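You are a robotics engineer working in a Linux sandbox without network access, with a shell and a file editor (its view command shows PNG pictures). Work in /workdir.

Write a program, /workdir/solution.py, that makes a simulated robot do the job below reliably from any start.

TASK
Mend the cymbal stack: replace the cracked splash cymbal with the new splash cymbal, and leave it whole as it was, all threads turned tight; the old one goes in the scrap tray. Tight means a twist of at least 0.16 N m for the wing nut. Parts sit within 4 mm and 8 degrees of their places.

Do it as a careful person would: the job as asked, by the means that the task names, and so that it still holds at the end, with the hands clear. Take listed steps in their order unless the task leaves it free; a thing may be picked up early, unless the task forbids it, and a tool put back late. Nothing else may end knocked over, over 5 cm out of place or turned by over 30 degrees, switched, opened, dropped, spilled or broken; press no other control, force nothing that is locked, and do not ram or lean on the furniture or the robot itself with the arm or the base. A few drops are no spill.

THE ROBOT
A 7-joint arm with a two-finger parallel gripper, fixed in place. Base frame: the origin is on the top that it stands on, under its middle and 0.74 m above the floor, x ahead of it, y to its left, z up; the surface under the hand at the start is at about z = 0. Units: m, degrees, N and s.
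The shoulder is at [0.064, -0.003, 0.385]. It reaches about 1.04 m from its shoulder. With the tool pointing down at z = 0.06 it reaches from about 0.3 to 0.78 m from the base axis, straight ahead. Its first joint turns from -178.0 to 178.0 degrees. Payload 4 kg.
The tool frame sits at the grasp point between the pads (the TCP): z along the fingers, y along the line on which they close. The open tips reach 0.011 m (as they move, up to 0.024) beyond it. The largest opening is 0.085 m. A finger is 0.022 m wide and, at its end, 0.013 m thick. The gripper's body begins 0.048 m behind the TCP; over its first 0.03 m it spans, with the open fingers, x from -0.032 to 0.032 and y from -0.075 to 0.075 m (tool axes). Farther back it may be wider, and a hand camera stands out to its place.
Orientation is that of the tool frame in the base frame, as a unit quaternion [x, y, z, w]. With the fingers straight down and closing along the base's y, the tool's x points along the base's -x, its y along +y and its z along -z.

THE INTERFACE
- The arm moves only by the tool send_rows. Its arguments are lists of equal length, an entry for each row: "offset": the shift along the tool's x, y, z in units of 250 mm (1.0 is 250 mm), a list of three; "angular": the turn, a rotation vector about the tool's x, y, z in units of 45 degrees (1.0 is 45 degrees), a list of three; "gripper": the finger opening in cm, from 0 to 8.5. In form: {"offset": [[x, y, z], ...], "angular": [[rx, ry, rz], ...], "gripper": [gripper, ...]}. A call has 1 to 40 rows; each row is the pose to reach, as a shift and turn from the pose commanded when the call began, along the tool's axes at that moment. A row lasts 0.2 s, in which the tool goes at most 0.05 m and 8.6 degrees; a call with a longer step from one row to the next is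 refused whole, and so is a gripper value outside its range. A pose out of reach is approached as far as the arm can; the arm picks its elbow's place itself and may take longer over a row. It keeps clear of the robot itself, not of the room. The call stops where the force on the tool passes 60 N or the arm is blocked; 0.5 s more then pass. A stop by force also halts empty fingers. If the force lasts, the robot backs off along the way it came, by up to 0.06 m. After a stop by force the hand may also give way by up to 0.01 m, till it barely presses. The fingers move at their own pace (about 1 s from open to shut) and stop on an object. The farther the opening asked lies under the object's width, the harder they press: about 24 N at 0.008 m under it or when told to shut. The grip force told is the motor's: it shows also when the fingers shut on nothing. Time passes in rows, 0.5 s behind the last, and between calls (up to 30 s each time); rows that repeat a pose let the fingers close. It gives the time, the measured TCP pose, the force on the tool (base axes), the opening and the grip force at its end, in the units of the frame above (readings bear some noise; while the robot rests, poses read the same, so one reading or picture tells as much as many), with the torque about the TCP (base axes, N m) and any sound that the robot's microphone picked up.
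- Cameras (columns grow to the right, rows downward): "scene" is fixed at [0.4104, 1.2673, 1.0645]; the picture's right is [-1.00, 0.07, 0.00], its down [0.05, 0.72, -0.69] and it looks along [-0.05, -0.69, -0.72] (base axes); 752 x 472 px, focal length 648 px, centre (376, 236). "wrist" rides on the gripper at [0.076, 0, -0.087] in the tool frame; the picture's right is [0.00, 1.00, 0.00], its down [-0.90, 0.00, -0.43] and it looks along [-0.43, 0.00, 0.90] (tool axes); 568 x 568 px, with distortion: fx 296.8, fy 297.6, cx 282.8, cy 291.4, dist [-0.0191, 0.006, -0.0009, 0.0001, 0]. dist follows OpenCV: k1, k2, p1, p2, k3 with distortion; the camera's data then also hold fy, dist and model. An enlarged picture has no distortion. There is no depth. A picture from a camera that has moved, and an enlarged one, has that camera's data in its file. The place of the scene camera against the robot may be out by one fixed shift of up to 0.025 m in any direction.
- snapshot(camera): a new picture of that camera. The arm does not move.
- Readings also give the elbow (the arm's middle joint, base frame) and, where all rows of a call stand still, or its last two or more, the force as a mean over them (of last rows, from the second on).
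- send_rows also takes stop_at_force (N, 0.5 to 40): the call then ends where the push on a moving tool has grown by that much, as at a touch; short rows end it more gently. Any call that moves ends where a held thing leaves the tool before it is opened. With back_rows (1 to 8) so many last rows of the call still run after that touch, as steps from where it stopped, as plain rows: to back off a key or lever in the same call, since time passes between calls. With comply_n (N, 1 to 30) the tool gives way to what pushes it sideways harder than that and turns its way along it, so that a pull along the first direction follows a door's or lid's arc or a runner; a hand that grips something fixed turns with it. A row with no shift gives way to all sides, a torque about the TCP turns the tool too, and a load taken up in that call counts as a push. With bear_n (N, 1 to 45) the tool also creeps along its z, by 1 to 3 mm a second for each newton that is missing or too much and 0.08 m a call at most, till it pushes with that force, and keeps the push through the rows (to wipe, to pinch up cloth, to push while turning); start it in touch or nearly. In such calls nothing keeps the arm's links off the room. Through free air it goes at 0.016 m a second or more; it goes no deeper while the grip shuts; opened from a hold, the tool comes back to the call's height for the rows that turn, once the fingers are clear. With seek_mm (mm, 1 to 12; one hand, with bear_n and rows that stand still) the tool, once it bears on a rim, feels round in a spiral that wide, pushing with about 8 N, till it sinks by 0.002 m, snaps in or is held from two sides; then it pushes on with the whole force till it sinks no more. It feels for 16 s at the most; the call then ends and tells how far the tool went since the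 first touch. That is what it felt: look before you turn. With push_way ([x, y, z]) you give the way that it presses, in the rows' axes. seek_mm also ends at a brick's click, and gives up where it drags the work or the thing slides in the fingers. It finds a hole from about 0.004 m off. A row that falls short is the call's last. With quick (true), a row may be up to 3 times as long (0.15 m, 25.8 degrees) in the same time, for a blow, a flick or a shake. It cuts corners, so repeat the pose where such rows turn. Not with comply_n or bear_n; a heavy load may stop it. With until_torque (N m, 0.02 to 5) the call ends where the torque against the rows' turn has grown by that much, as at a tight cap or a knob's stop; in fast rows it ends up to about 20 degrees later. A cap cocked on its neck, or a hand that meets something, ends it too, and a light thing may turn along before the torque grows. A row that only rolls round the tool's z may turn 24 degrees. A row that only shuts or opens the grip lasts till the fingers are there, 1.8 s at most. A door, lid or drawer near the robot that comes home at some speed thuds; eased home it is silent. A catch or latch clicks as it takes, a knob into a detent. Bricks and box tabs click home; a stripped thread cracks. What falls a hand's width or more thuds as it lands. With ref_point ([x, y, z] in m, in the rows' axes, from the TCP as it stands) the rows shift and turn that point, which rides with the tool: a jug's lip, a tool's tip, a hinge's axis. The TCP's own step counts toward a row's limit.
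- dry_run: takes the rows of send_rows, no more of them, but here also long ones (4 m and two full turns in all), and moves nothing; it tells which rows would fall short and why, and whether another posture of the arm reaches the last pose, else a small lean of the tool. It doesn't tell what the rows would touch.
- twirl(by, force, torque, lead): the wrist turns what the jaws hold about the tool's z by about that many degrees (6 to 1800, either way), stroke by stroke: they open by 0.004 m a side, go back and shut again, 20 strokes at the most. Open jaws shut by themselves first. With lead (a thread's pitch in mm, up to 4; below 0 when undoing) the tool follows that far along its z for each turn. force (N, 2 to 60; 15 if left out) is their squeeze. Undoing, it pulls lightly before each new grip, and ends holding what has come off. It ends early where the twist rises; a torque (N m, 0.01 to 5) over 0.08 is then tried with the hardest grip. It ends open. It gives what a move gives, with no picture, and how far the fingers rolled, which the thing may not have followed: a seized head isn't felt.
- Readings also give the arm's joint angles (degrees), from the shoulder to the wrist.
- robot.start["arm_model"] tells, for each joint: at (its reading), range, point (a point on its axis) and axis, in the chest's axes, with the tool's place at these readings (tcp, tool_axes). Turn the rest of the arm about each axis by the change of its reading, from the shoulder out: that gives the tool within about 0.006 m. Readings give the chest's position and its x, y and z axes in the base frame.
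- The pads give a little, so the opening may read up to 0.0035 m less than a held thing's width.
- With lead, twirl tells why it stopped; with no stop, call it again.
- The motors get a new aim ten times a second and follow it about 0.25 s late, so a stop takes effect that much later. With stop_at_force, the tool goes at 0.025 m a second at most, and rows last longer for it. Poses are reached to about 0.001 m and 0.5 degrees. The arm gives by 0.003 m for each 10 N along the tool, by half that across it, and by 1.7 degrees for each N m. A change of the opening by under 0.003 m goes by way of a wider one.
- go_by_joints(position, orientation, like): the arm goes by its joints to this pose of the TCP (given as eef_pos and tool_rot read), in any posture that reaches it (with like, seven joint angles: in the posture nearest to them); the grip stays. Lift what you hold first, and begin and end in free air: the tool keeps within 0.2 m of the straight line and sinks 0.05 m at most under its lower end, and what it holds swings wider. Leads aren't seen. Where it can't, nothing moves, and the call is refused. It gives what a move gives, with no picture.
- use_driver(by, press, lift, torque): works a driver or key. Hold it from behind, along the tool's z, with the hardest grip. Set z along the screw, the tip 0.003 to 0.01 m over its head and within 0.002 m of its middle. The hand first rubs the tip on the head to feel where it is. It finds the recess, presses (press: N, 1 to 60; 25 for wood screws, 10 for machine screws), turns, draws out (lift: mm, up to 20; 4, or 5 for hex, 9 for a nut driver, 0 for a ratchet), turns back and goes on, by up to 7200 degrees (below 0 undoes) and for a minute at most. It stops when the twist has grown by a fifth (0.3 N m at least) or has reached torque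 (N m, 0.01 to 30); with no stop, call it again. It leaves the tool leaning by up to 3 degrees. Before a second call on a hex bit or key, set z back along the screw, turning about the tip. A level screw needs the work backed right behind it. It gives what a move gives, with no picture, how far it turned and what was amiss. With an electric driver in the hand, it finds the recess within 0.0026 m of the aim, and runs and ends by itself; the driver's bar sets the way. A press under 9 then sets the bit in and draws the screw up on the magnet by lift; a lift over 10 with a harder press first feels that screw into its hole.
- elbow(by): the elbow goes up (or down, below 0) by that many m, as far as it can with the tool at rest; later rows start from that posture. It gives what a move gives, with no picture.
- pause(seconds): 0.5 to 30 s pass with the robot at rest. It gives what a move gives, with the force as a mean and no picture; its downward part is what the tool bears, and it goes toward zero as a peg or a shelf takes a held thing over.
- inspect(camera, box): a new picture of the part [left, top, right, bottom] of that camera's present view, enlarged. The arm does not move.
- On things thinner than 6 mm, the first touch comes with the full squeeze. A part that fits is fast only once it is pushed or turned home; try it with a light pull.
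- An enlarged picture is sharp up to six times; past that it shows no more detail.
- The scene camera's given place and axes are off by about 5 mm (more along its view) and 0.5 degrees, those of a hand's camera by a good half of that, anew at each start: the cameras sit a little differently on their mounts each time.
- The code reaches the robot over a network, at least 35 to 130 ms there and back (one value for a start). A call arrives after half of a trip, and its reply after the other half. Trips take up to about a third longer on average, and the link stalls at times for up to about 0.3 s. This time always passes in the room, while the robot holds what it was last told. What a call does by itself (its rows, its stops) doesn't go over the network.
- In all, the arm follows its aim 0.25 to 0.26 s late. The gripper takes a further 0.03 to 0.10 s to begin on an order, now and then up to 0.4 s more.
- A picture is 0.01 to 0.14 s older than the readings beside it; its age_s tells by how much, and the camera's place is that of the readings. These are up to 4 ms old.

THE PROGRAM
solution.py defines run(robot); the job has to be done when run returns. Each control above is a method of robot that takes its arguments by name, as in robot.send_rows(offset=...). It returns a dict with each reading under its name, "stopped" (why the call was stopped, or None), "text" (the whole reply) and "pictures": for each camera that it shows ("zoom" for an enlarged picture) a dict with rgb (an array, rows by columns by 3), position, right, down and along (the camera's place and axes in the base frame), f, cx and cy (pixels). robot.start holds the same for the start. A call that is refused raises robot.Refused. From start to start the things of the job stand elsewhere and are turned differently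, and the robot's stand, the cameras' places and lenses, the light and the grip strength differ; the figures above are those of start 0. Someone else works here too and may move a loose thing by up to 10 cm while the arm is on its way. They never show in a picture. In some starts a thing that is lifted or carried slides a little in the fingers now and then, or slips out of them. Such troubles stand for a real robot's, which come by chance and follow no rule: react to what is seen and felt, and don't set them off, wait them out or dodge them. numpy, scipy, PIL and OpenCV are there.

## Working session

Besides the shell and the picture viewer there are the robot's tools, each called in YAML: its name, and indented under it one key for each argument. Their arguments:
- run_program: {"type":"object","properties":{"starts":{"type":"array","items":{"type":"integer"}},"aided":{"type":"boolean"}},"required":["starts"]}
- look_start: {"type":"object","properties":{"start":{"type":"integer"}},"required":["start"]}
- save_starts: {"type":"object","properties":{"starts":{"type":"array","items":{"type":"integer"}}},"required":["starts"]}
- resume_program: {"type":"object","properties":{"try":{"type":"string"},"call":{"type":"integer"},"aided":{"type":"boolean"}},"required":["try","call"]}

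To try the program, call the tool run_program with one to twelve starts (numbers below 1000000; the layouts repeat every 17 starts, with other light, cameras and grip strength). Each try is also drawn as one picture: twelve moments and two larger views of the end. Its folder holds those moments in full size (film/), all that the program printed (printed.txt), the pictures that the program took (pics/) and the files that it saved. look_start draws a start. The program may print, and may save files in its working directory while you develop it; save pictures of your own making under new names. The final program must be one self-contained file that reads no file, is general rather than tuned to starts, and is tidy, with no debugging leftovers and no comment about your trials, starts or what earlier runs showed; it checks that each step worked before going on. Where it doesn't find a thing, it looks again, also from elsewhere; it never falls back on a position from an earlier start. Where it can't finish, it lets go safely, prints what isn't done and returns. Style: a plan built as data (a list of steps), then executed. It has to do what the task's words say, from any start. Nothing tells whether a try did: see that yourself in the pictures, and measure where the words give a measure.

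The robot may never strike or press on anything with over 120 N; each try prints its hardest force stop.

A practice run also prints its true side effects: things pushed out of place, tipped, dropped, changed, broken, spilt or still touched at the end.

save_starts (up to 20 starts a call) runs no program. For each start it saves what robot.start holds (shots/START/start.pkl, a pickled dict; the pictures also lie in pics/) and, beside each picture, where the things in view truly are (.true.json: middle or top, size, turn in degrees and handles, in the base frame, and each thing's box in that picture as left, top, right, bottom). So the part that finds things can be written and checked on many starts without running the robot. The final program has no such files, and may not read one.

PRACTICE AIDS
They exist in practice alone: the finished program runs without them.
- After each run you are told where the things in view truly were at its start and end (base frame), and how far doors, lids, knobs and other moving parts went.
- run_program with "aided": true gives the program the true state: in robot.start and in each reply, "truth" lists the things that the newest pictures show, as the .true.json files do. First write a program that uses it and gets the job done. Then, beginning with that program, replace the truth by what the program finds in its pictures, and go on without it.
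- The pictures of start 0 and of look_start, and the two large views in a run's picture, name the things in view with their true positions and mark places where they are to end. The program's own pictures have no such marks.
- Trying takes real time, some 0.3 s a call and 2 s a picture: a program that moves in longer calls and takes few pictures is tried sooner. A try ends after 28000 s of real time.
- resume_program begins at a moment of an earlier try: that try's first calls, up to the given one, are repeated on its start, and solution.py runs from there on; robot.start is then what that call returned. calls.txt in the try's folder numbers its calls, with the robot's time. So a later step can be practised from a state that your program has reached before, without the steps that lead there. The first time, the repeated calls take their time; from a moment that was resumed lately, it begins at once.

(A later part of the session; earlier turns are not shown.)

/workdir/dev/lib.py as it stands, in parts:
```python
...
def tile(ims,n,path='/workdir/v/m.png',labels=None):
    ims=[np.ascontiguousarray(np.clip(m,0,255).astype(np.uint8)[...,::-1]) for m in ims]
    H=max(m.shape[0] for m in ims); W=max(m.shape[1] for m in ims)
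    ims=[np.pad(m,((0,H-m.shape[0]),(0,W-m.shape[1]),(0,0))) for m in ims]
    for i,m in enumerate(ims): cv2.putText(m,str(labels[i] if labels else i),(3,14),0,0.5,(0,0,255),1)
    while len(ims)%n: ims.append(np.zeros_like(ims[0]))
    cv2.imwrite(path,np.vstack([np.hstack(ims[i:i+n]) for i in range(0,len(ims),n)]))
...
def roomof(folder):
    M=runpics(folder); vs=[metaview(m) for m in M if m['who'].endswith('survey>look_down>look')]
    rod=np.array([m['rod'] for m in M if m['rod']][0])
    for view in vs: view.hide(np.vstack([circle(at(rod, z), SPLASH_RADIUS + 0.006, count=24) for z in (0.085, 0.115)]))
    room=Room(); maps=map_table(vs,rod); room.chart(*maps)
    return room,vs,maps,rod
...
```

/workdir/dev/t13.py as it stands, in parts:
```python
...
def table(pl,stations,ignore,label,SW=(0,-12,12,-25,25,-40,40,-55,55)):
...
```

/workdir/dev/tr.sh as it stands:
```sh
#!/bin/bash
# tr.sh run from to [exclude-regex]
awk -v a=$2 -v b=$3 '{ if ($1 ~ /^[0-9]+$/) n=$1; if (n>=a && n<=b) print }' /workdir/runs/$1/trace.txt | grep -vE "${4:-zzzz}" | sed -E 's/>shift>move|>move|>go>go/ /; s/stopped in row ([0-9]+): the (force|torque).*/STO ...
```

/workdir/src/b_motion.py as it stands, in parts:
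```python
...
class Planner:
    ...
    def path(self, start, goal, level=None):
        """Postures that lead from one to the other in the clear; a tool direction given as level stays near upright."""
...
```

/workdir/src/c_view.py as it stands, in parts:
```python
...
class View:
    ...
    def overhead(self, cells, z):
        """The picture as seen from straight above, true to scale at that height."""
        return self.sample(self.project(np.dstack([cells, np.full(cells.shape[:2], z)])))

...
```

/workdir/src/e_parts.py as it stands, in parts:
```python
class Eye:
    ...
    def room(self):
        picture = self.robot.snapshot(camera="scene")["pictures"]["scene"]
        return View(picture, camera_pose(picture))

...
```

View /workdir/v/m0.png

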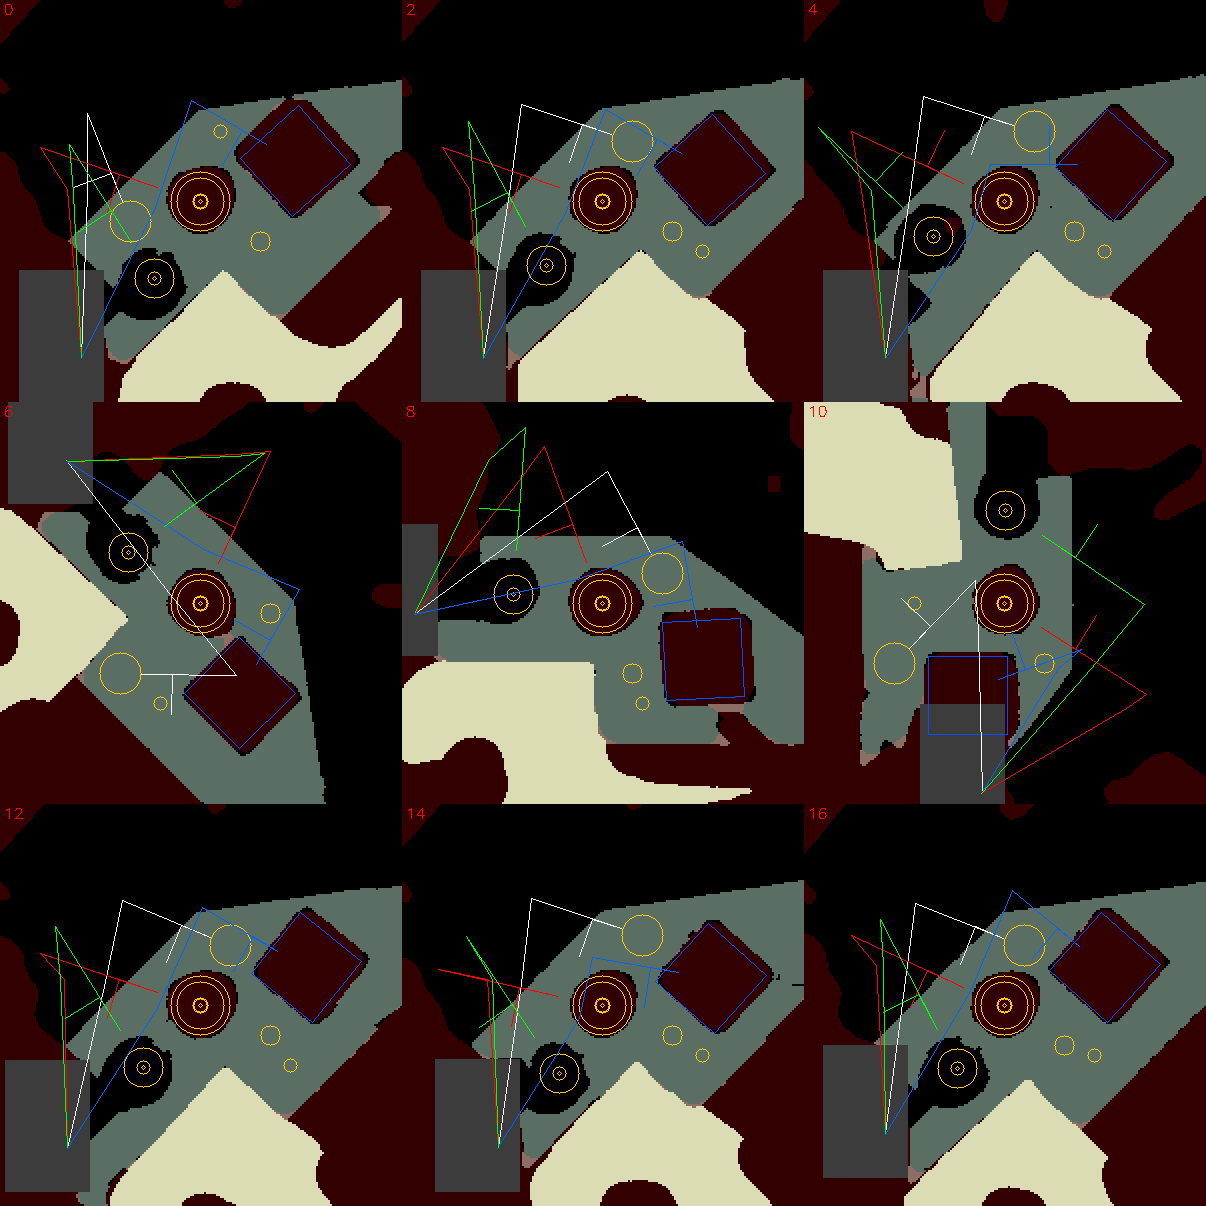

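run_program:
  starts: [49,34,35,36,38,39,40,41,44,46,47,48]
  aided: true

```text
start 49: the program ran to its end; ended at 732 s after 399 calls; force stops 0; side effects: none; picture: runs/023_start49/film.png
truly, at the start (base frame, m): cymbal stand middle [0.361, 0.318, 0.075], turned -135.0 degrees; new splash cymbal middle [0.213, 0.187, 0.074], turned -115.0 degrees; cup chime middle [0.361, 0.318, 0.131], turned -135.0 degrees; cymbal felt middle [0.361, 0.318, 0.129], turned -135.0 degrees; wing nut middle [0.361, 0.318, 0.147], turned -135.0 degrees; cracked splash cymbal middle [0.361, 0.318, 0.101], turned -135.0 degrees; scrap tray top [0.622, 0.406, 0.004], turned -135.0 degrees; cymbal holder middle [0.213, 0.187, 0.046], turned -115.0 degrees; scrap tray middle [0.622, 0.406, 0.013], turned -135.0 degrees
truly, at the end (base frame, m): cymbal stand middle [0.36, 0.318, 0.075], turned -135.0 degrees; new splash cymbal middle [0.36, 0.318, 0.101], turned -80.0 degrees; cup chime middle [0.36, 0.32, 0.131], turned -133.0 degrees; cymbal felt middle [0.36, 0.318, 0.129], turned -133.0 degrees; wing nut middle [0.36, 0.318, 0.147], turned -84.0 degrees; cracked splash cymbal middle [0.63, 0.393, 0.013], turned -149.0 degrees; scrap tray top [0.622, 0.406, 0.004], turned -135.0 degrees; cymbal holder middle [0.213, 0.187, 0.046], turned -115.0 degrees; cymbal leaflet middle [0.373, -0.018, 0.133], turned -136.0 degrees; scrap tray middle [0.622, 0.406, 0.013], turned -135.0 degrees
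put the new splash on the rod: the new splash may no longer be where it was
put the chime back with the top felt: the part left the fingers
Done.

start 34: the program ran to its end; ended at 250 s after 131 calls; force stops 0; side effects: none; picture: runs/023_start34/film.png
truly, at the start (base frame, m): cymbal stand middle [0.361, 0.389, 0.075], turned -135.0 degrees; new splash cymbal middle [0.248, 0.198, 0.074], turned -150.0 degrees; cup chime middle [0.361, 0.389, 0.131], turned -135.0 degrees; cymbal felt middle [0.361, 0.389, 0.129], turned -135.0 degrees; wing nut middle [0.361, 0.389, 0.147], turned -135.0 degrees; cracked splash cymbal middle [0.361, 0.389, 0.101], turned -135.0 degrees; scrap tray top [0.601, 0.491, 0.004], turned -138.0 degrees; cymbal leaflet middle [0.339, 0.0, 0.133], turned -135.0 degrees
truly, at the end (base frame, m): cymbal stand middle [0.361, 0.389, 0.075], turned -135.0 degrees; new splash cymbal middle [0.248, 0.198, 0.074], turned -150.0 degrees; cymbal felt middle [0.361, 0.389, 0.115], turned -135.0 degrees; cup chime middle [0.361, 0.389, 0.131], turned -135.0 degrees; cymbal felt middle [0.361, 0.389, 0.129], turned -135.0 degrees; wing nut middle [0.486, 0.288, 0.012], turned -113.0 degrees; cracked splash cymbal middle [0.361, 0.389, 0.101], turned -135.0 degrees; scrap tray top [0.601, 0.491, 0.004], turned -138.0 degrees; scrap tray middle [0.601, 0.491, 0.013], turned -138.0 degrees; cymbal holder middle [0.248, 0.198, 0.046], turned -150.0 degrees; cymbal leaflet middle [0.339, 0.0, 0.133], turned -135.0 degrees
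take off the chime with the top felt: stopped in row 2: the arm was blocked (forearm on something outside); the commanded pose is now the measured one
take off the chime with the top felt: stopped in row 3: the arm was blocked (forearm on something outside); the commanded pose is now the measured one
take off the chime with the top felt: stopped in row 4: the arm was blocked (forearm on something outside); the commanded pose is now the measured one
take off the chime with the top felt: stopped in row 4: the arm was blocked (forearm on something outside); the commanded pose is now the measured one
take off the chime with the top felt: stopped in row 4: the arm was blocked (forearm on something outside); the commanded pose is now the measured one
Not done: take off the chime with the top felt; take off the middle felt; put the cracked splash in the scrap tray; see that it lies in the tray; put the new splash on the rod; put the middle felt back; put the chime back with the top felt; set the wing nut on the rod; start it on its thread; turn the wing nut tight; see that the stack is whole

start 35: the program ran to its end; ended at 673 s after 365 calls; force stops 0; side effects: none; picture: runs/023_start35/film.png
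truly, at the start (base frame, m): cymbal stand middle [0.389, -0.36, 0.075], turned 135.0 degrees; new splash cymbal middle [0.251, -0.172, 0.074], turned 130.0 degrees; cup chime middle [0.389, -0.361, 0.131], turned 135.0 degrees; cymbal felt middle [0.389, -0.361, 0.129], turned 135.0 degrees; wing nut middle [0.389, -0.36, 0.147], turned 135.0 degrees; cracked splash cymbal middle [0.389, -0.36, 0.101], turned 135.0 degrees; scrap tray top [0.488, -0.587, 0.004], turned 135.0 degrees
truly, at the end (base frame, m): cymbal stand middle [0.389, -0.36, 0.075], turned 135.0 degrees; new splash cymbal middle [0.389, -0.359, 0.101], turned 157.0 degrees; cup chime middle [0.39, -0.36, 0.131], turned 151.0 degrees; cymbal felt middle [0.389, -0.361, 0.129], turned 151.0 degrees; wing nut middle [0.389, -0.36, 0.147], turned -161.0 degrees; cracked splash cymbal middle [0.486, -0.604, 0.013], turned 162.0 degrees; scrap tray top [0.488, -0.587, 0.004], turned 135.0 degrees; cymbal holder middle [0.251, -0.172, 0.046], turned 130.0 degrees; cymbal leaflet middle [0.018, -0.349, 0.133], turned 133.0 degrees; scrap tray middle [0.488, -0.587, 0.013], turned 135.0 degrees
Done.

start 36: the program ran to its end; ended at 678 s after 353 calls; force stops 0; side effects: none; picture: runs/023_start36/film.png
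truly, at the start (base frame, m): cymbal stand middle [0.361, 0.389, 0.075], turned -135.0 degrees; new splash cymbal middle [0.221, 0.231, 0.074], turned -126.0 degrees; cup chime middle [0.361, 0.389, 0.131], turned -135.0 degrees; cymbal felt middle [0.361, 0.389, 0.129], turned -135.0 degrees; wing nut middle [0.361, 0.389, 0.147], turned -135.0 degrees; cracked splash cymbal middle [0.361, 0.389, 0.101], turned -135.0 degrees; scrap tray top [0.633, 0.469, 0.004], turned -138.0 degrees; cymbal holder middle [0.221, 0.231, 0.046], turned -126.0 degrees
truly, at the end (base frame, m): cymbal stand middle [0.361, 0.389, 0.075], turned -135.0 degrees; new splash cymbal middle [0.36, 0.389, 0.101], turned -90.0 degrees; cup chime middle [0.36, 0.389, 0.131], turned -139.0 degrees; cymbal felt middle [0.361, 0.389, 0.129], turned -134.0 degrees; wing nut middle [0.361, 0.389, 0.147], turned -105.0 degrees; cracked splash cymbal middle [0.649, 0.462, 0.013], turned -126.0 degrees; scrap tray top [0.633, 0.469, 0.004], turned -138.0 degrees; cymbal holder middle [0.221, 0.231, 0.046], turned -126.0 degrees; scrap tray middle [0.633, 0.469, 0.013], turned -138.0 degrees; cymbal leaflet middle [0.365, 0.054, 0.133], turned -137.0 degrees
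Done.

start 38: the program ran to its end; ended at 664 s after 350 calls; force stops 0; side effects: none; picture: runs/023_start38/film.png
truly, at the start (base frame, m): cymbal stand middle [0.361, 0.389, 0.075], turned -135.0 degrees; new splash cymbal middle [0.185, 0.302, 0.074], turned -139.0 degrees; cup chime middle [0.361, 0.389, 0.131], turned -135.0 degrees; cymbal felt middle [0.361, 0.389, 0.129], turned -135.0 degrees; wing nut middle [0.361, 0.389, 0.147], turned -135.0 degrees; cracked splash cymbal middle [0.361, 0.389, 0.101], turned -135.0 degrees; scrap tray top [0.631, 0.48, 0.004], turned -135.0 degrees; cymbal holder middle [0.185, 0.302, 0.046], turned -139.0 degrees
truly, at the end (base frame, m): cymbal stand middle [0.361, 0.389, 0.075], turned -135.0 degrees; new splash cymbal middle [0.361, 0.39, 0.101], turned -114.0 degrees; cup chime middle [0.36, 0.389, 0.131], turned -138.0 degrees; cymbal felt middle [0.361, 0.389, 0.129], turned -138.0 degrees; wing nut middle [0.361, 0.389, 0.147], turned -141.0 degrees; cracked splash cymbal middle [0.65, 0.476, 0.013], turned -118.0 degrees; scrap tray top [0.631, 0.48, 0.004], turned -135.0 degrees; cymbal holder middle [0.185, 0.302, 0.046], turned -139.0 degrees; cymbal leaflet middle [0.373, 0.043, 0.133], turned -131.0 degrees; scrap tray middle [0.631, 0.48, 0.013], turned -135.0 degrees
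Done.

start 39: the program ran to its end; ended at 727 s after 391 calls; force stops 0; side effects: none; picture: runs/023_start39/film.png
truly, at the start (base frame, m): cymbal stand middle [0.396, 0.353, 0.075], turned -135.0 degrees; new splash cymbal middle [0.297, 0.186, 0.074], turned -153.0 degrees; cup chime middle [0.396, 0.353, 0.131], turned -135.0 degrees; cymbal felt middle [0.396, 0.353, 0.129], turned -135.0 degrees; wing nut middle [0.396, 0.353, 0.147], turned -135.0 degrees; cracked splash cymbal middle [0.396, 0.353, 0.101], turned -135.0 degrees; scrap tray top [0.63, 0.449, 0.004], turned -135.0 degrees; cymbal holder middle [0.297, 0.186, 0.046], turned -153.0 degrees
truly, at the end (base frame, m): cymbal stand middle [0.396, 0.353, 0.075], turned -135.0 degrees; new splash cymbal middle [0.396, 0.352, 0.101], turned -119.0 degrees; cup chime middle [0.397, 0.354, 0.131], turned -135.0 degrees; cymbal felt middle [0.397, 0.354, 0.129], turned -135.0 degrees; wing nut middle [0.396, 0.353, 0.147], turned -81.0 degrees; cracked splash cymbal middle [0.646, 0.444, 0.013], turned -115.0 degrees; scrap tray top [0.63, 0.449, 0.004], turned -135.0 degrees; cymbal holder middle [0.297, 0.186, 0.046], turned -153.0 degrees; scrap tray middle [0.63, 0.449, 0.013], turned -135.0 degrees
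Done.

start 40: the program ran to its end; ended at 618 s after 340 calls; force stops 0; side effects: none; picture: runs/023_start40/film.png
truly, at the start (base frame, m): cymbal stand middle [0.389, -0.361, 0.075], turned 135.0 degrees; new splash cymbal middle [0.211, -0.232, 0.074], turned 107.0 degrees; cup chime middle [0.389, -0.361, 0.131], turned 135.0 degrees; cymbal felt middle [0.389, -0.361, 0.129], turned 135.0 degrees; wing nut middle [0.389, -0.361, 0.147], turned 135.0 degrees; cracked splash cymbal middle [0.389, -0.361, 0.101], turned 135.0 degrees; scrap tray top [0.488, -0.587, 0.004], turned 135.0 degrees; cymbal leaflet middle [-0.009, -0.326, 0.133], turned 136.0 degrees; cymbal holder middle [0.211, -0.232, 0.046], turned 107.0 degrees
truly, at the end (base frame, m): cymbal stand middle [0.389, -0.361, 0.075], turned 135.0 degrees; new splash cymbal middle [0.389, -0.36, 0.101], turned 135.0 degrees; cup chime middle [0.389, -0.36, 0.131], turned 150.0 degrees; cymbal felt middle [0.389, -0.361, 0.129], turned 150.0 degrees; wing nut middle [0.389, -0.361, 0.147], turned 169.0 degrees; cracked splash cymbal middle [0.485, -0.605, 0.013], turned 161.0 degrees; scrap tray top [0.488, -0.587, 0.004], turned 135.0 degrees; cymbal holder middle [0.211, -0.232, 0.046], turned 107.0 degrees; scrap tray middle [0.488, -0.587, 0.013], turned 135.0 degrees
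Done.

start 41: the program ran to its end; ended at 714 s after 388 calls; force stops 0; side effects: none; picture: runs/023_start41/film.png
truly, at the start (base frame, m): cymbal stand middle [0.354, -0.325, 0.075], turned 135.0 degrees; new splash cymbal middle [0.181, -0.215, 0.074], turned 157.0 degrees; cymbal felt middle [0.354, -0.325, 0.115], turned 135.0 degrees; cup chime middle [0.354, -0.325, 0.131], turned 135.0 degrees; cymbal felt middle [0.354, -0.325, 0.129], turned 135.0 degrees; wing nut middle [0.354, -0.325, 0.147], turned 135.0 degrees; cracked splash cymbal middle [0.354, -0.325, 0.101], turned 135.0 degrees; scrap tray top [0.456, -0.58, 0.004], turned 126.0 degrees; cymbal leaflet middle [-0.035, -0.302, 0.133], turned 134.0 degrees
truly, at the end (base frame, m): cymbal stand middle [0.354, -0.325, 0.075], turned 135.0 degrees; new splash cymbal middle [0.353, -0.326, 0.101], turned -177.0 degrees; cymbal felt middle [0.354, -0.325, 0.115], turned 90.0 degrees; cup chime middle [0.355, -0.325, 0.131], turned 134.0 degrees; cymbal felt middle [0.354, -0.325, 0.129], turned 134.0 degrees; wing nut middle [0.354, -0.325, 0.147], turned -164.0 degrees; cracked splash cymbal middle [0.443, -0.594, 0.013], turned 121.0 degrees; scrap tray top [0.456, -0.58, 0.004], turned 126.0 degrees; cymbal holder middle [0.181, -0.215, 0.046], turned 157.0 degrees; scrap tray middle [0.456, -0.58, 0.013], turned 126.0 degrees
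Done.

start 44: the program ran to its end; ended at 686 s after 375 calls; force stops 0; side effects: none; picture: runs/023_start44/film.png
truly, at the start (base frame, m): cymbal stand middle [0.12, 0.47, 0.075], turned 90.0 degrees; new splash cymbal middle [0.124, 0.703, 0.074], turned 74.0 degrees; cup chime middle [0.12, 0.47, 0.131], turned 90.0 degrees; cymbal felt middle [0.12, 0.47, 0.129], turned 90.0 degrees; wing nut middle [0.12, 0.47, 0.147], turned 90.0 degrees; cracked splash cymbal middle [0.12, 0.47, 0.101], turned 90.0 degrees; scrap tray top [0.03, 0.24, 0.004], turned 90.0 degrees
truly, at the end (base frame, m): cymbal stand middle [0.12, 0.47, 0.075], turned 90.0 degrees; new splash cymbal middle [0.12, 0.47, 0.101], turned 88.0 degrees; cup chime middle [0.121, 0.469, 0.131], turned 70.0 degrees; cymbal felt middle [0.12, 0.47, 0.129], turned 70.0 degrees; wing nut middle [0.12, 0.47, 0.147], turned -105.0 degrees; cracked splash cymbal middle [0.014, 0.245, 0.013], turned 125.0 degrees; scrap tray top [0.03, 0.24, 0.004], turned 90.0 degrees; cymbal holder middle [0.124, 0.703, 0.046], turned 74.0 degrees; scrap tray middle [0.03, 0.24, 0.013], turned 90.0 degrees
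Done.

start 46: the program ran to its end; ended at 659 s after 373 calls; force stops 0; side effects: none; picture: runs/023_start46/film.png
truly, at the start (base frame, m): cymbal stand middle [0.396, 0.354, 0.075], turned -135.0 degrees; new splash cymbal middle [0.255, 0.2, 0.074], turned -112.0 degrees; cymbal felt middle [0.396, 0.354, 0.115], turned -135.0 degrees; cup chime middle [0.396, 0.353, 0.131], turned -135.0 degrees; cymbal felt middle [0.396, 0.353, 0.129], turned -135.0 degrees; wing nut middle [0.396, 0.354, 0.147], turned -135.0 degrees; cracked splash cymbal middle [0.396, 0.354, 0.101], turned -135.0 degrees; scrap tray top [0.664, 0.452, 0.004], turned -128.0 degrees; cymbal leaflet middle [0.387, -0.017, 0.133], turned -132.0 degrees; cymbal holder middle [0.255, 0.2, 0.046], turned -112.0 degrees
truly, at the end (base frame, m): cymbal stand middle [0.396, 0.354, 0.075], turned -135.0 degrees; new splash cymbal middle [0.395, 0.354, 0.101], turned -78.0 degrees; cymbal felt middle [0.396, 0.354, 0.115], turned -105.0 degrees; cup chime middle [0.395, 0.355, 0.131], turned -135.0 degrees; cymbal felt middle [0.395, 0.354, 0.129], turned -135.0 degrees; wing nut middle [0.396, 0.354, 0.147], turned -91.0 degrees; cracked splash cymbal middle [0.678, 0.442, 0.013], turned -135.0 degrees; scrap tray top [0.664, 0.452, 0.004], turned -128.0 degrees; cymbal holder middle [0.255, 0.2, 0.046], turned -112.0 degrees; scrap tray middle [0.664, 0.452, 0.013], turned -128.0 degrees; cymbal leaflet middle [0.387, -0.017, 0.133], turned -132.0 degrees
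Done.

start 47: the program ran to its end; ended at 699 s after 379 calls; force stops 0; side effects: none; picture: runs/023_start47/film.png
truly, at the start (base frame, m): cymbal stand middle [0.361, 0.389, 0.075], turned -135.0 degrees; new splash cymbal middle [0.223, 0.189, 0.074], turned -136.0 degrees; cup chime middle [0.361, 0.389, 0.131], turned -135.0 degrees; cymbal felt middle [0.361, 0.389, 0.129], turned -135.0 degrees; wing nut middle [0.361, 0.389, 0.147], turned -135.0 degrees; cracked splash cymbal middle [0.361, 0.389, 0.101], turned -135.0 degrees; scrap tray top [0.631, 0.503, 0.004], turned -144.0 degrees; cymbal leaflet middle [0.345, 0.008, 0.133], turned -132.0 degrees; cymbal holder middle [0.223, 0.189, 0.046], turned -136.0 degrees
truly, at the end (base frame, m): cymbal stand middle [0.361, 0.389, 0.075], turned -135.0 degrees; new splash cymbal middle [0.36, 0.389, 0.101], turned -100.0 degrees; cup chime middle [0.36, 0.389, 0.131], turned -145.0 degrees; cymbal felt middle [0.361, 0.388, 0.129], turned -145.0 degrees; wing nut middle [0.361, 0.389, 0.147], turned -105.0 degrees; cracked splash cymbal middle [0.643, 0.503, 0.013], turned -116.0 degrees; scrap tray top [0.631, 0.503, 0.004], turned -144.0 degrees; cymbal holder middle [0.223, 0.188, 0.046], turned -136.0 degrees; scrap tray middle [0.631, 0.503, 0.013], turned -144.0 degrees
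Done.

start 48: the program ran to its end; ended at 688 s after 388 calls; force stops 0; side effects: none; picture: runs/023_start48/film.png
truly, at the start (base frame, m): cymbal stand middle [0.325, 0.353, 0.075], turned -135.0 degrees; new splash cymbal middle [0.218, 0.183, 0.074], turned -136.0 degrees; cymbal felt middle [0.325, 0.354, 0.115], turned -135.0 degrees; cup chime middle [0.325, 0.353, 0.131], turned -135.0 degrees; cymbal felt middle [0.325, 0.353, 0.129], turned -135.0 degrees; wing nut middle [0.325, 0.353, 0.147], turned -135.0 degrees; cracked splash cymbal middle [0.325, 0.354, 0.101], turned -135.0 degrees; scrap tray top [0.604, 0.42, 0.004], turned -133.0 degrees; cymbal holder middle [0.218, 0.183, 0.046], turned -136.0 degrees
truly, at the end (base frame, m): cymbal stand middle [0.325, 0.354, 0.075], turned -135.0 degrees; new splash cymbal middle [0.324, 0.353, 0.101], turned -105.0 degrees; cymbal felt middle [0.325, 0.354, 0.115], turned -31.0 degrees; cup chime middle [0.324, 0.354, 0.131], turned -131.0 degrees; cymbal felt middle [0.325, 0.354, 0.129], turned -132.0 degrees; wing nut middle [0.325, 0.354, 0.147], turned -30.0 degrees; cracked splash cymbal middle [0.623, 0.412, 0.013], turned -128.0 degrees; scrap tray top [0.604, 0.42, 0.004], turned -133.0 degrees; cymbal holder middle [0.218, 0.183, 0.046], turned -136.0 degrees; scrap tray middle [0.604, 0.42, 0.013], turned -133.0 degrees; cymbal leaflet middle [0.334, -0.004, 0.133], turned -134.0 degrees
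put the new splash on the rod: the new splash may no longer be where it was
Done.
```

```bash
cd /workdir; W=210 dev/tr.sh 023_start34 104 135 'go cost|spot r' | sed 's/attempt>//'; cat runs/023_start34/printed.txt | head -3; grep -n -B22 -A40 "left the fingers" runs/023_start49/trace.txt | sed -E 's/attempt>//; s/>shift>move|>move|>go>go/ /; s/, /,/g' | cut -c1-330 | sed -n '14,45p'
```

```text
104 217 park>grip [486.5,288.3,28.1] h0 F[0.1,-0.1,-0.3] T-0.02 g36.3/0 
105 218 park [485.5,289.9,91.5] h0 F[-0.7,0.3,0.7] T-0.01 g36.3/0 
106 219 take_dish [486.2,290.3,91.4] h0 F[-0.1,0.0,0.3] T0.03 g22.4/0 
107 222 take_dish [486.5,290.4,259.9] h0 F[-0.1,0.3,-0.2] T-0.01 g22.4/0 q[32,36,-4,85,3,60,54] dq1 
108 225 take_dish [447.7,337.6,191.7] h-30 F[0.3,-0.1,0.2] T0.02 g22.4/0 q[11,81,-14,45,-38,108,46] dq2 
109 225 take_dish>confirm>look [447.7,337.6,191.7] h-30 F[0.3,-0.1,0.2] T0.02 g22.4/0 PIC9
110 227 take_dish [452.6,340.5,177.7] h-25 F[0.2,0.1,-0.9] T0.03 g22.4/0 the forearm leant on something,up to 58 N | hardest press of base,trunk or arm so far: 56 N | stops so far: 1 | stopped in row 2:
 TROUBLE ('stopped in row 2: the arm was blocked (forearm on something outside); the commanded pose is now the measured one',)
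111 228 take_dish [452.5,340.6,177.7] h-25 F[0.4,0.0,0.1] T-0.02 g22.4/0 hardest press of base,trunk or arm so far: 56 N | stops so far: 1
112 229 take_dish [447.4,337.1,191.1] h-32 F[-0.1,0.1,-0.1] T-0.03 g22.4/0 q[11,80,-14,46,-38,107,46] dq2 hardest press of base,trunk or arm so far: 56 N | stops so far: 1
113 229 take_dish>confirm>look [447.4,337.1,191.1] h-32 F[-0.1,0.1,-0.1] T-0.03 g22.4/0 PIC10
114 231 take_dish [451.6,340.2,175.7] h-26 F[0.4,-0.1,0.0] T-0.03 g22.4/0 the forearm leant on something,up to 56 N | hardest press of base,trunk or arm so far: 56 N | stops so far: 1
115 232 take_dish [453.4,341.0,174.2] h-25 F[0.8,-0.2,-0.6] T-0.02 g22.4/0 the forearm leant on something,up to 69 N | hardest press of base,trunk or arm so far: 66 N | stops so far: 2 | stopped in row 
 TROUBLE ('stopped in row 3: the arm was blocked (forearm on something outside); the commanded pose is now the measured one',)
116 233 take_dish [453.1,341.0,174.3] h-25 F[-0.3,0.1,-0.7] T0.0 g22.4/0 the forearm leant on something,up to 17 N | hardest press of base,trunk or arm so far: 66 N | stops so far: 2
117 234 take_dish [447.4,336.8,191.4] h-31 F[0.1,0.0,0.8] T-0.01 g22.4/0 q[11,80,-15,46,-38,107,46] dq3 hardest press of base,trunk or arm so far: 66 N | stops so far: 2
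118 234 take_dish>confirm>look [447.4,336.8,191.4] h-31 F[0.1,0.0,0.8] T-0.01 g22.4/0 PIC11
119 236 take_dish [452.3,340.7,177.8] h-26 F[-0.2,0.9,0.0] T0.03 g22.4/0 the forearm leant on something,up to 58 N | hardest press of base,trunk or arm so far: 66 N | stops so far: 2
120 237 take_dish [454.2,341.9,174.4] h-25 F[-0.7,0.9,0.3] T0.02 g22.4/0 the forearm leant on something,up to 68 N | hardest press of base,trunk or arm so far: 68 N | stops so far: 3 | stopped in row 4:
 TROUBLE ('stopped in row 4: the arm was blocked (forearm on something outside); the commanded pose is now the measured one',)
121 238 take_dish [454.3,342.0,174.5] h-25 F[-0.0,-0.1,-0.3] T0.01 g22.4/0 hardest press of base,trunk or arm so far: 68 N | stops so far: 3
122 240 take_dish [447.2,336.9,190.6] h-32 F[0.2,1.2,0.6] T-0.01 g22.4/0 q[12,81,-13,46,-39,108,46] dq1 the forearm leant on something,up to 4 N | hardest press of base,trunk or arm so far: 68 N | stops
123 240 take_dish>confirm>look [447.2,336.9,190.6] h-32 F[0.2,1.2,0.6] T-0.01 g22.4/0 PIC12
124 241 take_dish [452.5,340.8,177.5] h-26 F[0.1,-0.2,0.1] T0.0 g22.4/0 the forearm leant on something,up to 57 N | hardest press of base,trunk or arm so far: 68 N | stops so far: 3
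125 243 take_dish [456.5,343.9,170.8] h-24 F[-0.5,0.4,0.1] T-0.01 g22.4/0 the forearm leant on something,up to 60 N | hardest press of base,trunk or arm so far: 68 N | stops so far: 4 | stopped in row 4
 TROUBLE ('stopped in row 4: the arm was blocked (forearm on something outside); the commanded pose is now the measured one',)
126 244 take_dish [456.6,343.9,170.6] h-24 F[-0.1,-0.2,-0.0] T0.04 g22.4/0 the forearm leant on something,up to 5 N | hardest press of base,trunk or arm so far: 68 N | stops so far: 4
127 245 take_dish [447.8,336.5,192.2] h-30 F[-0.3,0.6,-0.2] T0.02 g22.4/0 q[11,80,-14,46,-38,107,46] dq2 the forearm leant on something,up to 5 N | hardest press of base,trunk or arm so far: 68 N | stop
128 245 take_dish>confirm>look [447.8,336.5,192.2] h-30 F[-0.3,0.6,-0.2] T0.02 g22.4/0 PIC13
129 246 take_dish [452.4,341.0,177.3] h-25 F[-0.7,-0.1,-0.8] T0.04 g22.4/0 the forearm leant on something,up to 59 N | hardest press of base,trunk or arm so far: 68 N | stops so far: 4
130 248 take_dish [454.8,343.8,170.3] h-23 F[0.0,0.8,1.3] T0.0 g22.4/0 the forearm leant on something,up to 57 N | hardest press of base,trunk or arm so far: 68 N | stops so far: 5 | stopped in row 4: t
 TROUBLE ('stopped in row 4: the arm was blocked (forearm on something outside); the commanded pose is now the measured one',)
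131 250 let_go [456.8,341.7,249.1] h-24 F[0.4,-0.1,0.5] T0.02 g22.4/0 the forearm leant on something,up to 5 N | hardest press of base,trunk or arm so far: 68 N | stops so far: 5
take off the chime with the top felt: stopped in row 2: the arm was blocked (forearm on something outside); the commanded pose is now the measured one
take off the chime with the top felt: stopped in row 3: the arm was blocked (forearm on something outside); the commanded pose is now the measured one
take off the chime with the top felt: stopped in row 4: the arm was blocked (forearm on something outside); the commanded pose is now the measured one
287-244 468 take_dish  [345.0,511.9,32.8] h169 F[0.6,0.0,-0.6] T0.01 g21.9/0 
288-245 468 take_dish>settle  [343.3,511.1,33.0] h169 F[-0.6,0.0,-0.1] T-0.03 g21.9/0 
289-246 469 take_dish>settle  [343.4,512.3,33.3] h169 F[-0.8,0.2,-0.8] T0.0 g21.9/0 
290-247 470 take_dish>settle  [344.5,512.1,32.9] h169 F[0.4,0.9,-0.6] T-0.03 g21.9/0 
291-248 471 take_dish>settle  [343.2,512.1,32.8] h169 F[-0.7,-0.2,-0.3] T-0.03 g21.9/0 
292-249 472 take_dish>settle  [344.8,512.3,32.9] h169 F[0.3,-0.5,-0.5] T-0.02 g21.9/0 
293-250 474 take_dish  [376.5,505.5,32.6] h169 F[-0.1,0.5,-0.5] T-0.03 g21.9/0 
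294-251 478 take_dish [385.6,503.0,53.3] h169 F[-0.1,-0.3,2.1] T-0.04 g2.3/32 
295-252 481 take_dish>lift  [386.1,503.3,124.4] h169 F[-0.7,0.5,-0.6] T0.02 g0.1/30 stopped in row 8: the held thing left the tool; the commanded pose is now the measured one
296:   TROUBLE ('the part left the fingers',)
297-253 482 recover  [386.1,501.9,163.3] h169 F[0.7,0.1,-0.1] T-0.02 g58.6/0 
298-254 486 take_dish>locate>look_down  [469.6,512.2,250.9] h120 F[0.2,0.0,-0.1] T0.0 g61.9/0 q[50,56,-4,45,3,79,157] dq4 
299-   go cost 0.2 of 12 cpu 0.0
300-255 486 take_dish>locate>look_down>look [469.6,512.2,250.9] h120 F[0.2,0.0,-0.1] T0.0 g61.9/0 PIC26 felt[360,318,101]/0 new[360,318,101]/0 felt[361,318,115]/0 chime[424,496,10]/0 felt[423,494,8]/0 nut[586,194,12]/0 cracked[630,393,13]/0 
301-   spot r54 [424.5,496.0,0.0] 0.93 0.0
302-256 487 take_dish  [469.6,512.4,250.5] h120 F[0.0,-0.1,0.2] T0.0 g21.7/0 
303-257 491 take_dish  [343.0,551.6,72.4] h145 F[0.1,0.8,0.1] T-0.01 g21.7/0 q[83,84,0,35,43,89,141] dq0 
304-   go cost 0.4 of 102 cpu 0.4
305-258 491 take_dish>confirm>look [343.0,551.6,72.4] h145 F[0.1,0.8,0.1] T-0.01 g21.7/0 PIC27 felt[360,318,101]/0 new[360,318,101]/0 felt[361,318,115]/0 chime[424,496,10]/0 felt[423,494,8]/0 nut[586,194,12]/0 cracked[630,393,13]/0 
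306-259 492 take_dish  [345.7,549.7,45.1] h145 F[-0.6,0.9,-0.9] T0.02 g21.7/0 
307-260 493 take_dish  [351.6,545.0,32.9] h145 F[-0.6,0.7,0.3] T0.01 g21.7/0 
308-261 494 take_dish>settle  [350.5,546.5,34.5] h145 F[-0.8,-0.2,-0.6] T-0.02 g21.7/0 
309-262 495 take_dish>settle  [351.5,546.2,32.1] h145 F[0.0,1.0,-0.3] T0.03 g21.7/0 
310-263 497 take_dish  [377.9,528.6,31.5] h145 F[-0.2,1.2,1.1] T-0.05 g21.7/0 
311-264 501 take_dish [387.2,523.0,52.7] h145 F[0.8,0.1,0.8] T0.05 g2.7/33 
312-265 503 take_dish>lift  [386.5,522.5,124.7] h145 F[-0.4,0.0,-0.9] T0.02 g2.7/32 
313-266 505 stack  [386.9,522.8,259.7] h145 F[-0.3,0.7,-1.1] T0.0 g2.7/32 q[78,64,0,47,45,93,149] dq0 
314-267 508 stack  [314.6,360.6,211.3] h138 F[0.6,0.0,-0.4] T0.0 g2.7/32 q[86,66,0,79,49,97,117] dq0 
315-   go cost 1.7 of 51 cpu 0.3
316-268 508 stack>look [314.6,360.6,211.3] h138 F[0.6,0.0,-0.4] T0.0 g2.7/32 PIC28 new[360,318,101]/0 felt[361,318,115]/0 chime[359,318,200]/1 felt[360,316,198]/1 nut[586,194,12]/0 cracked[630,393,13]/0 
317-   spot r19 [361.8,318.1,109.0] 0.74 0.0
318-269 508 stack>thread>sh>sight_hold>look [314.6,360.6,211.3] h138 F[0.6,0.0,-0.4] T0.0 g2.7/32 PIC29 new[360,318,101]/0 felt[361,318,115]/0 chime[359,318,199]/1 felt[360,316,197]/1 nut[586,194,12]/0 cracked[630,393,13]/0 
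```

View /workdir/runs/023_start34/film.png

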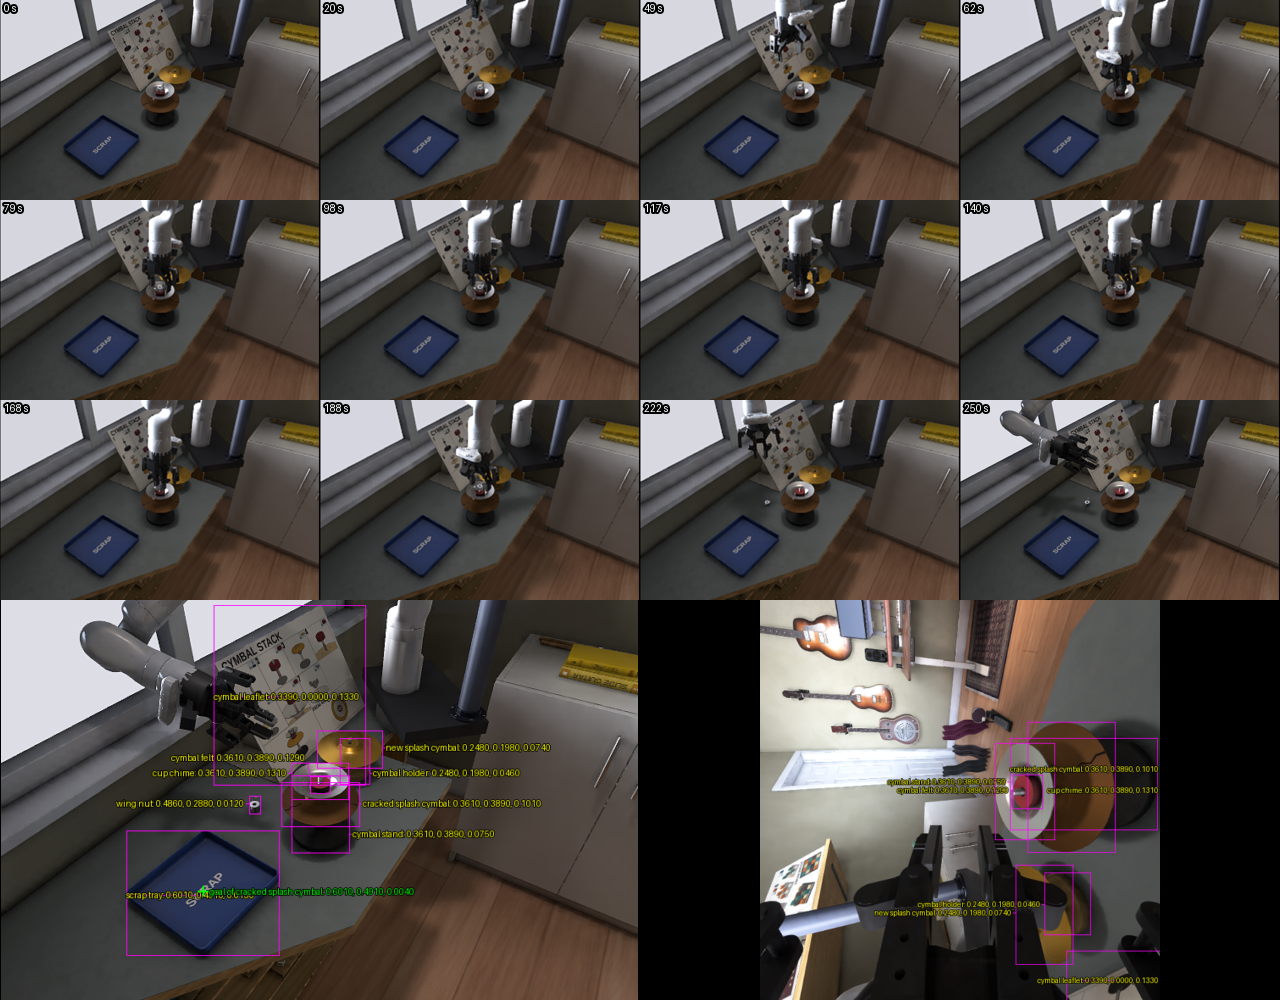

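```bash
cd /workdir && cat > dev/t29.py <<'E'
import sys; sys.path.insert(0,'/workdir/dev')
from lib import *
ims=[];lab=[]
for f in sys.argv[1:]:
    room,vs,(cells,table,floor,chart),rod=roomof('/workdir/runs/'+f)
    im=np.zeros((*table.shape,3)); im[table]=(90,110,100); im[floor]=(100,50,0); im[chart]=(220,220,180)
    if room.wall is not None: im[np.abs(cells@room.wall[0]-room.wall[1])<0.004]=(255,0,0)
    print(f,room.wall, None if room.wall is None else room.wall[1]-rod[:2]@room.wall[0])
    ims+=[cv2.resize(x,(500,500),interpolation=0)[::-1] for x in [im]+[v.overhead(cells,0)[0]*v.overhead(cells,0)[1][...,None] for v in vs[-2:]]]
tile(ims,3)
E
python3 dev/t29.py 023_start34
```

```text
023_start34 (array([-0.71,  0.71]), np.float64(0.1883025358299781)) 0.16617009357883888
```

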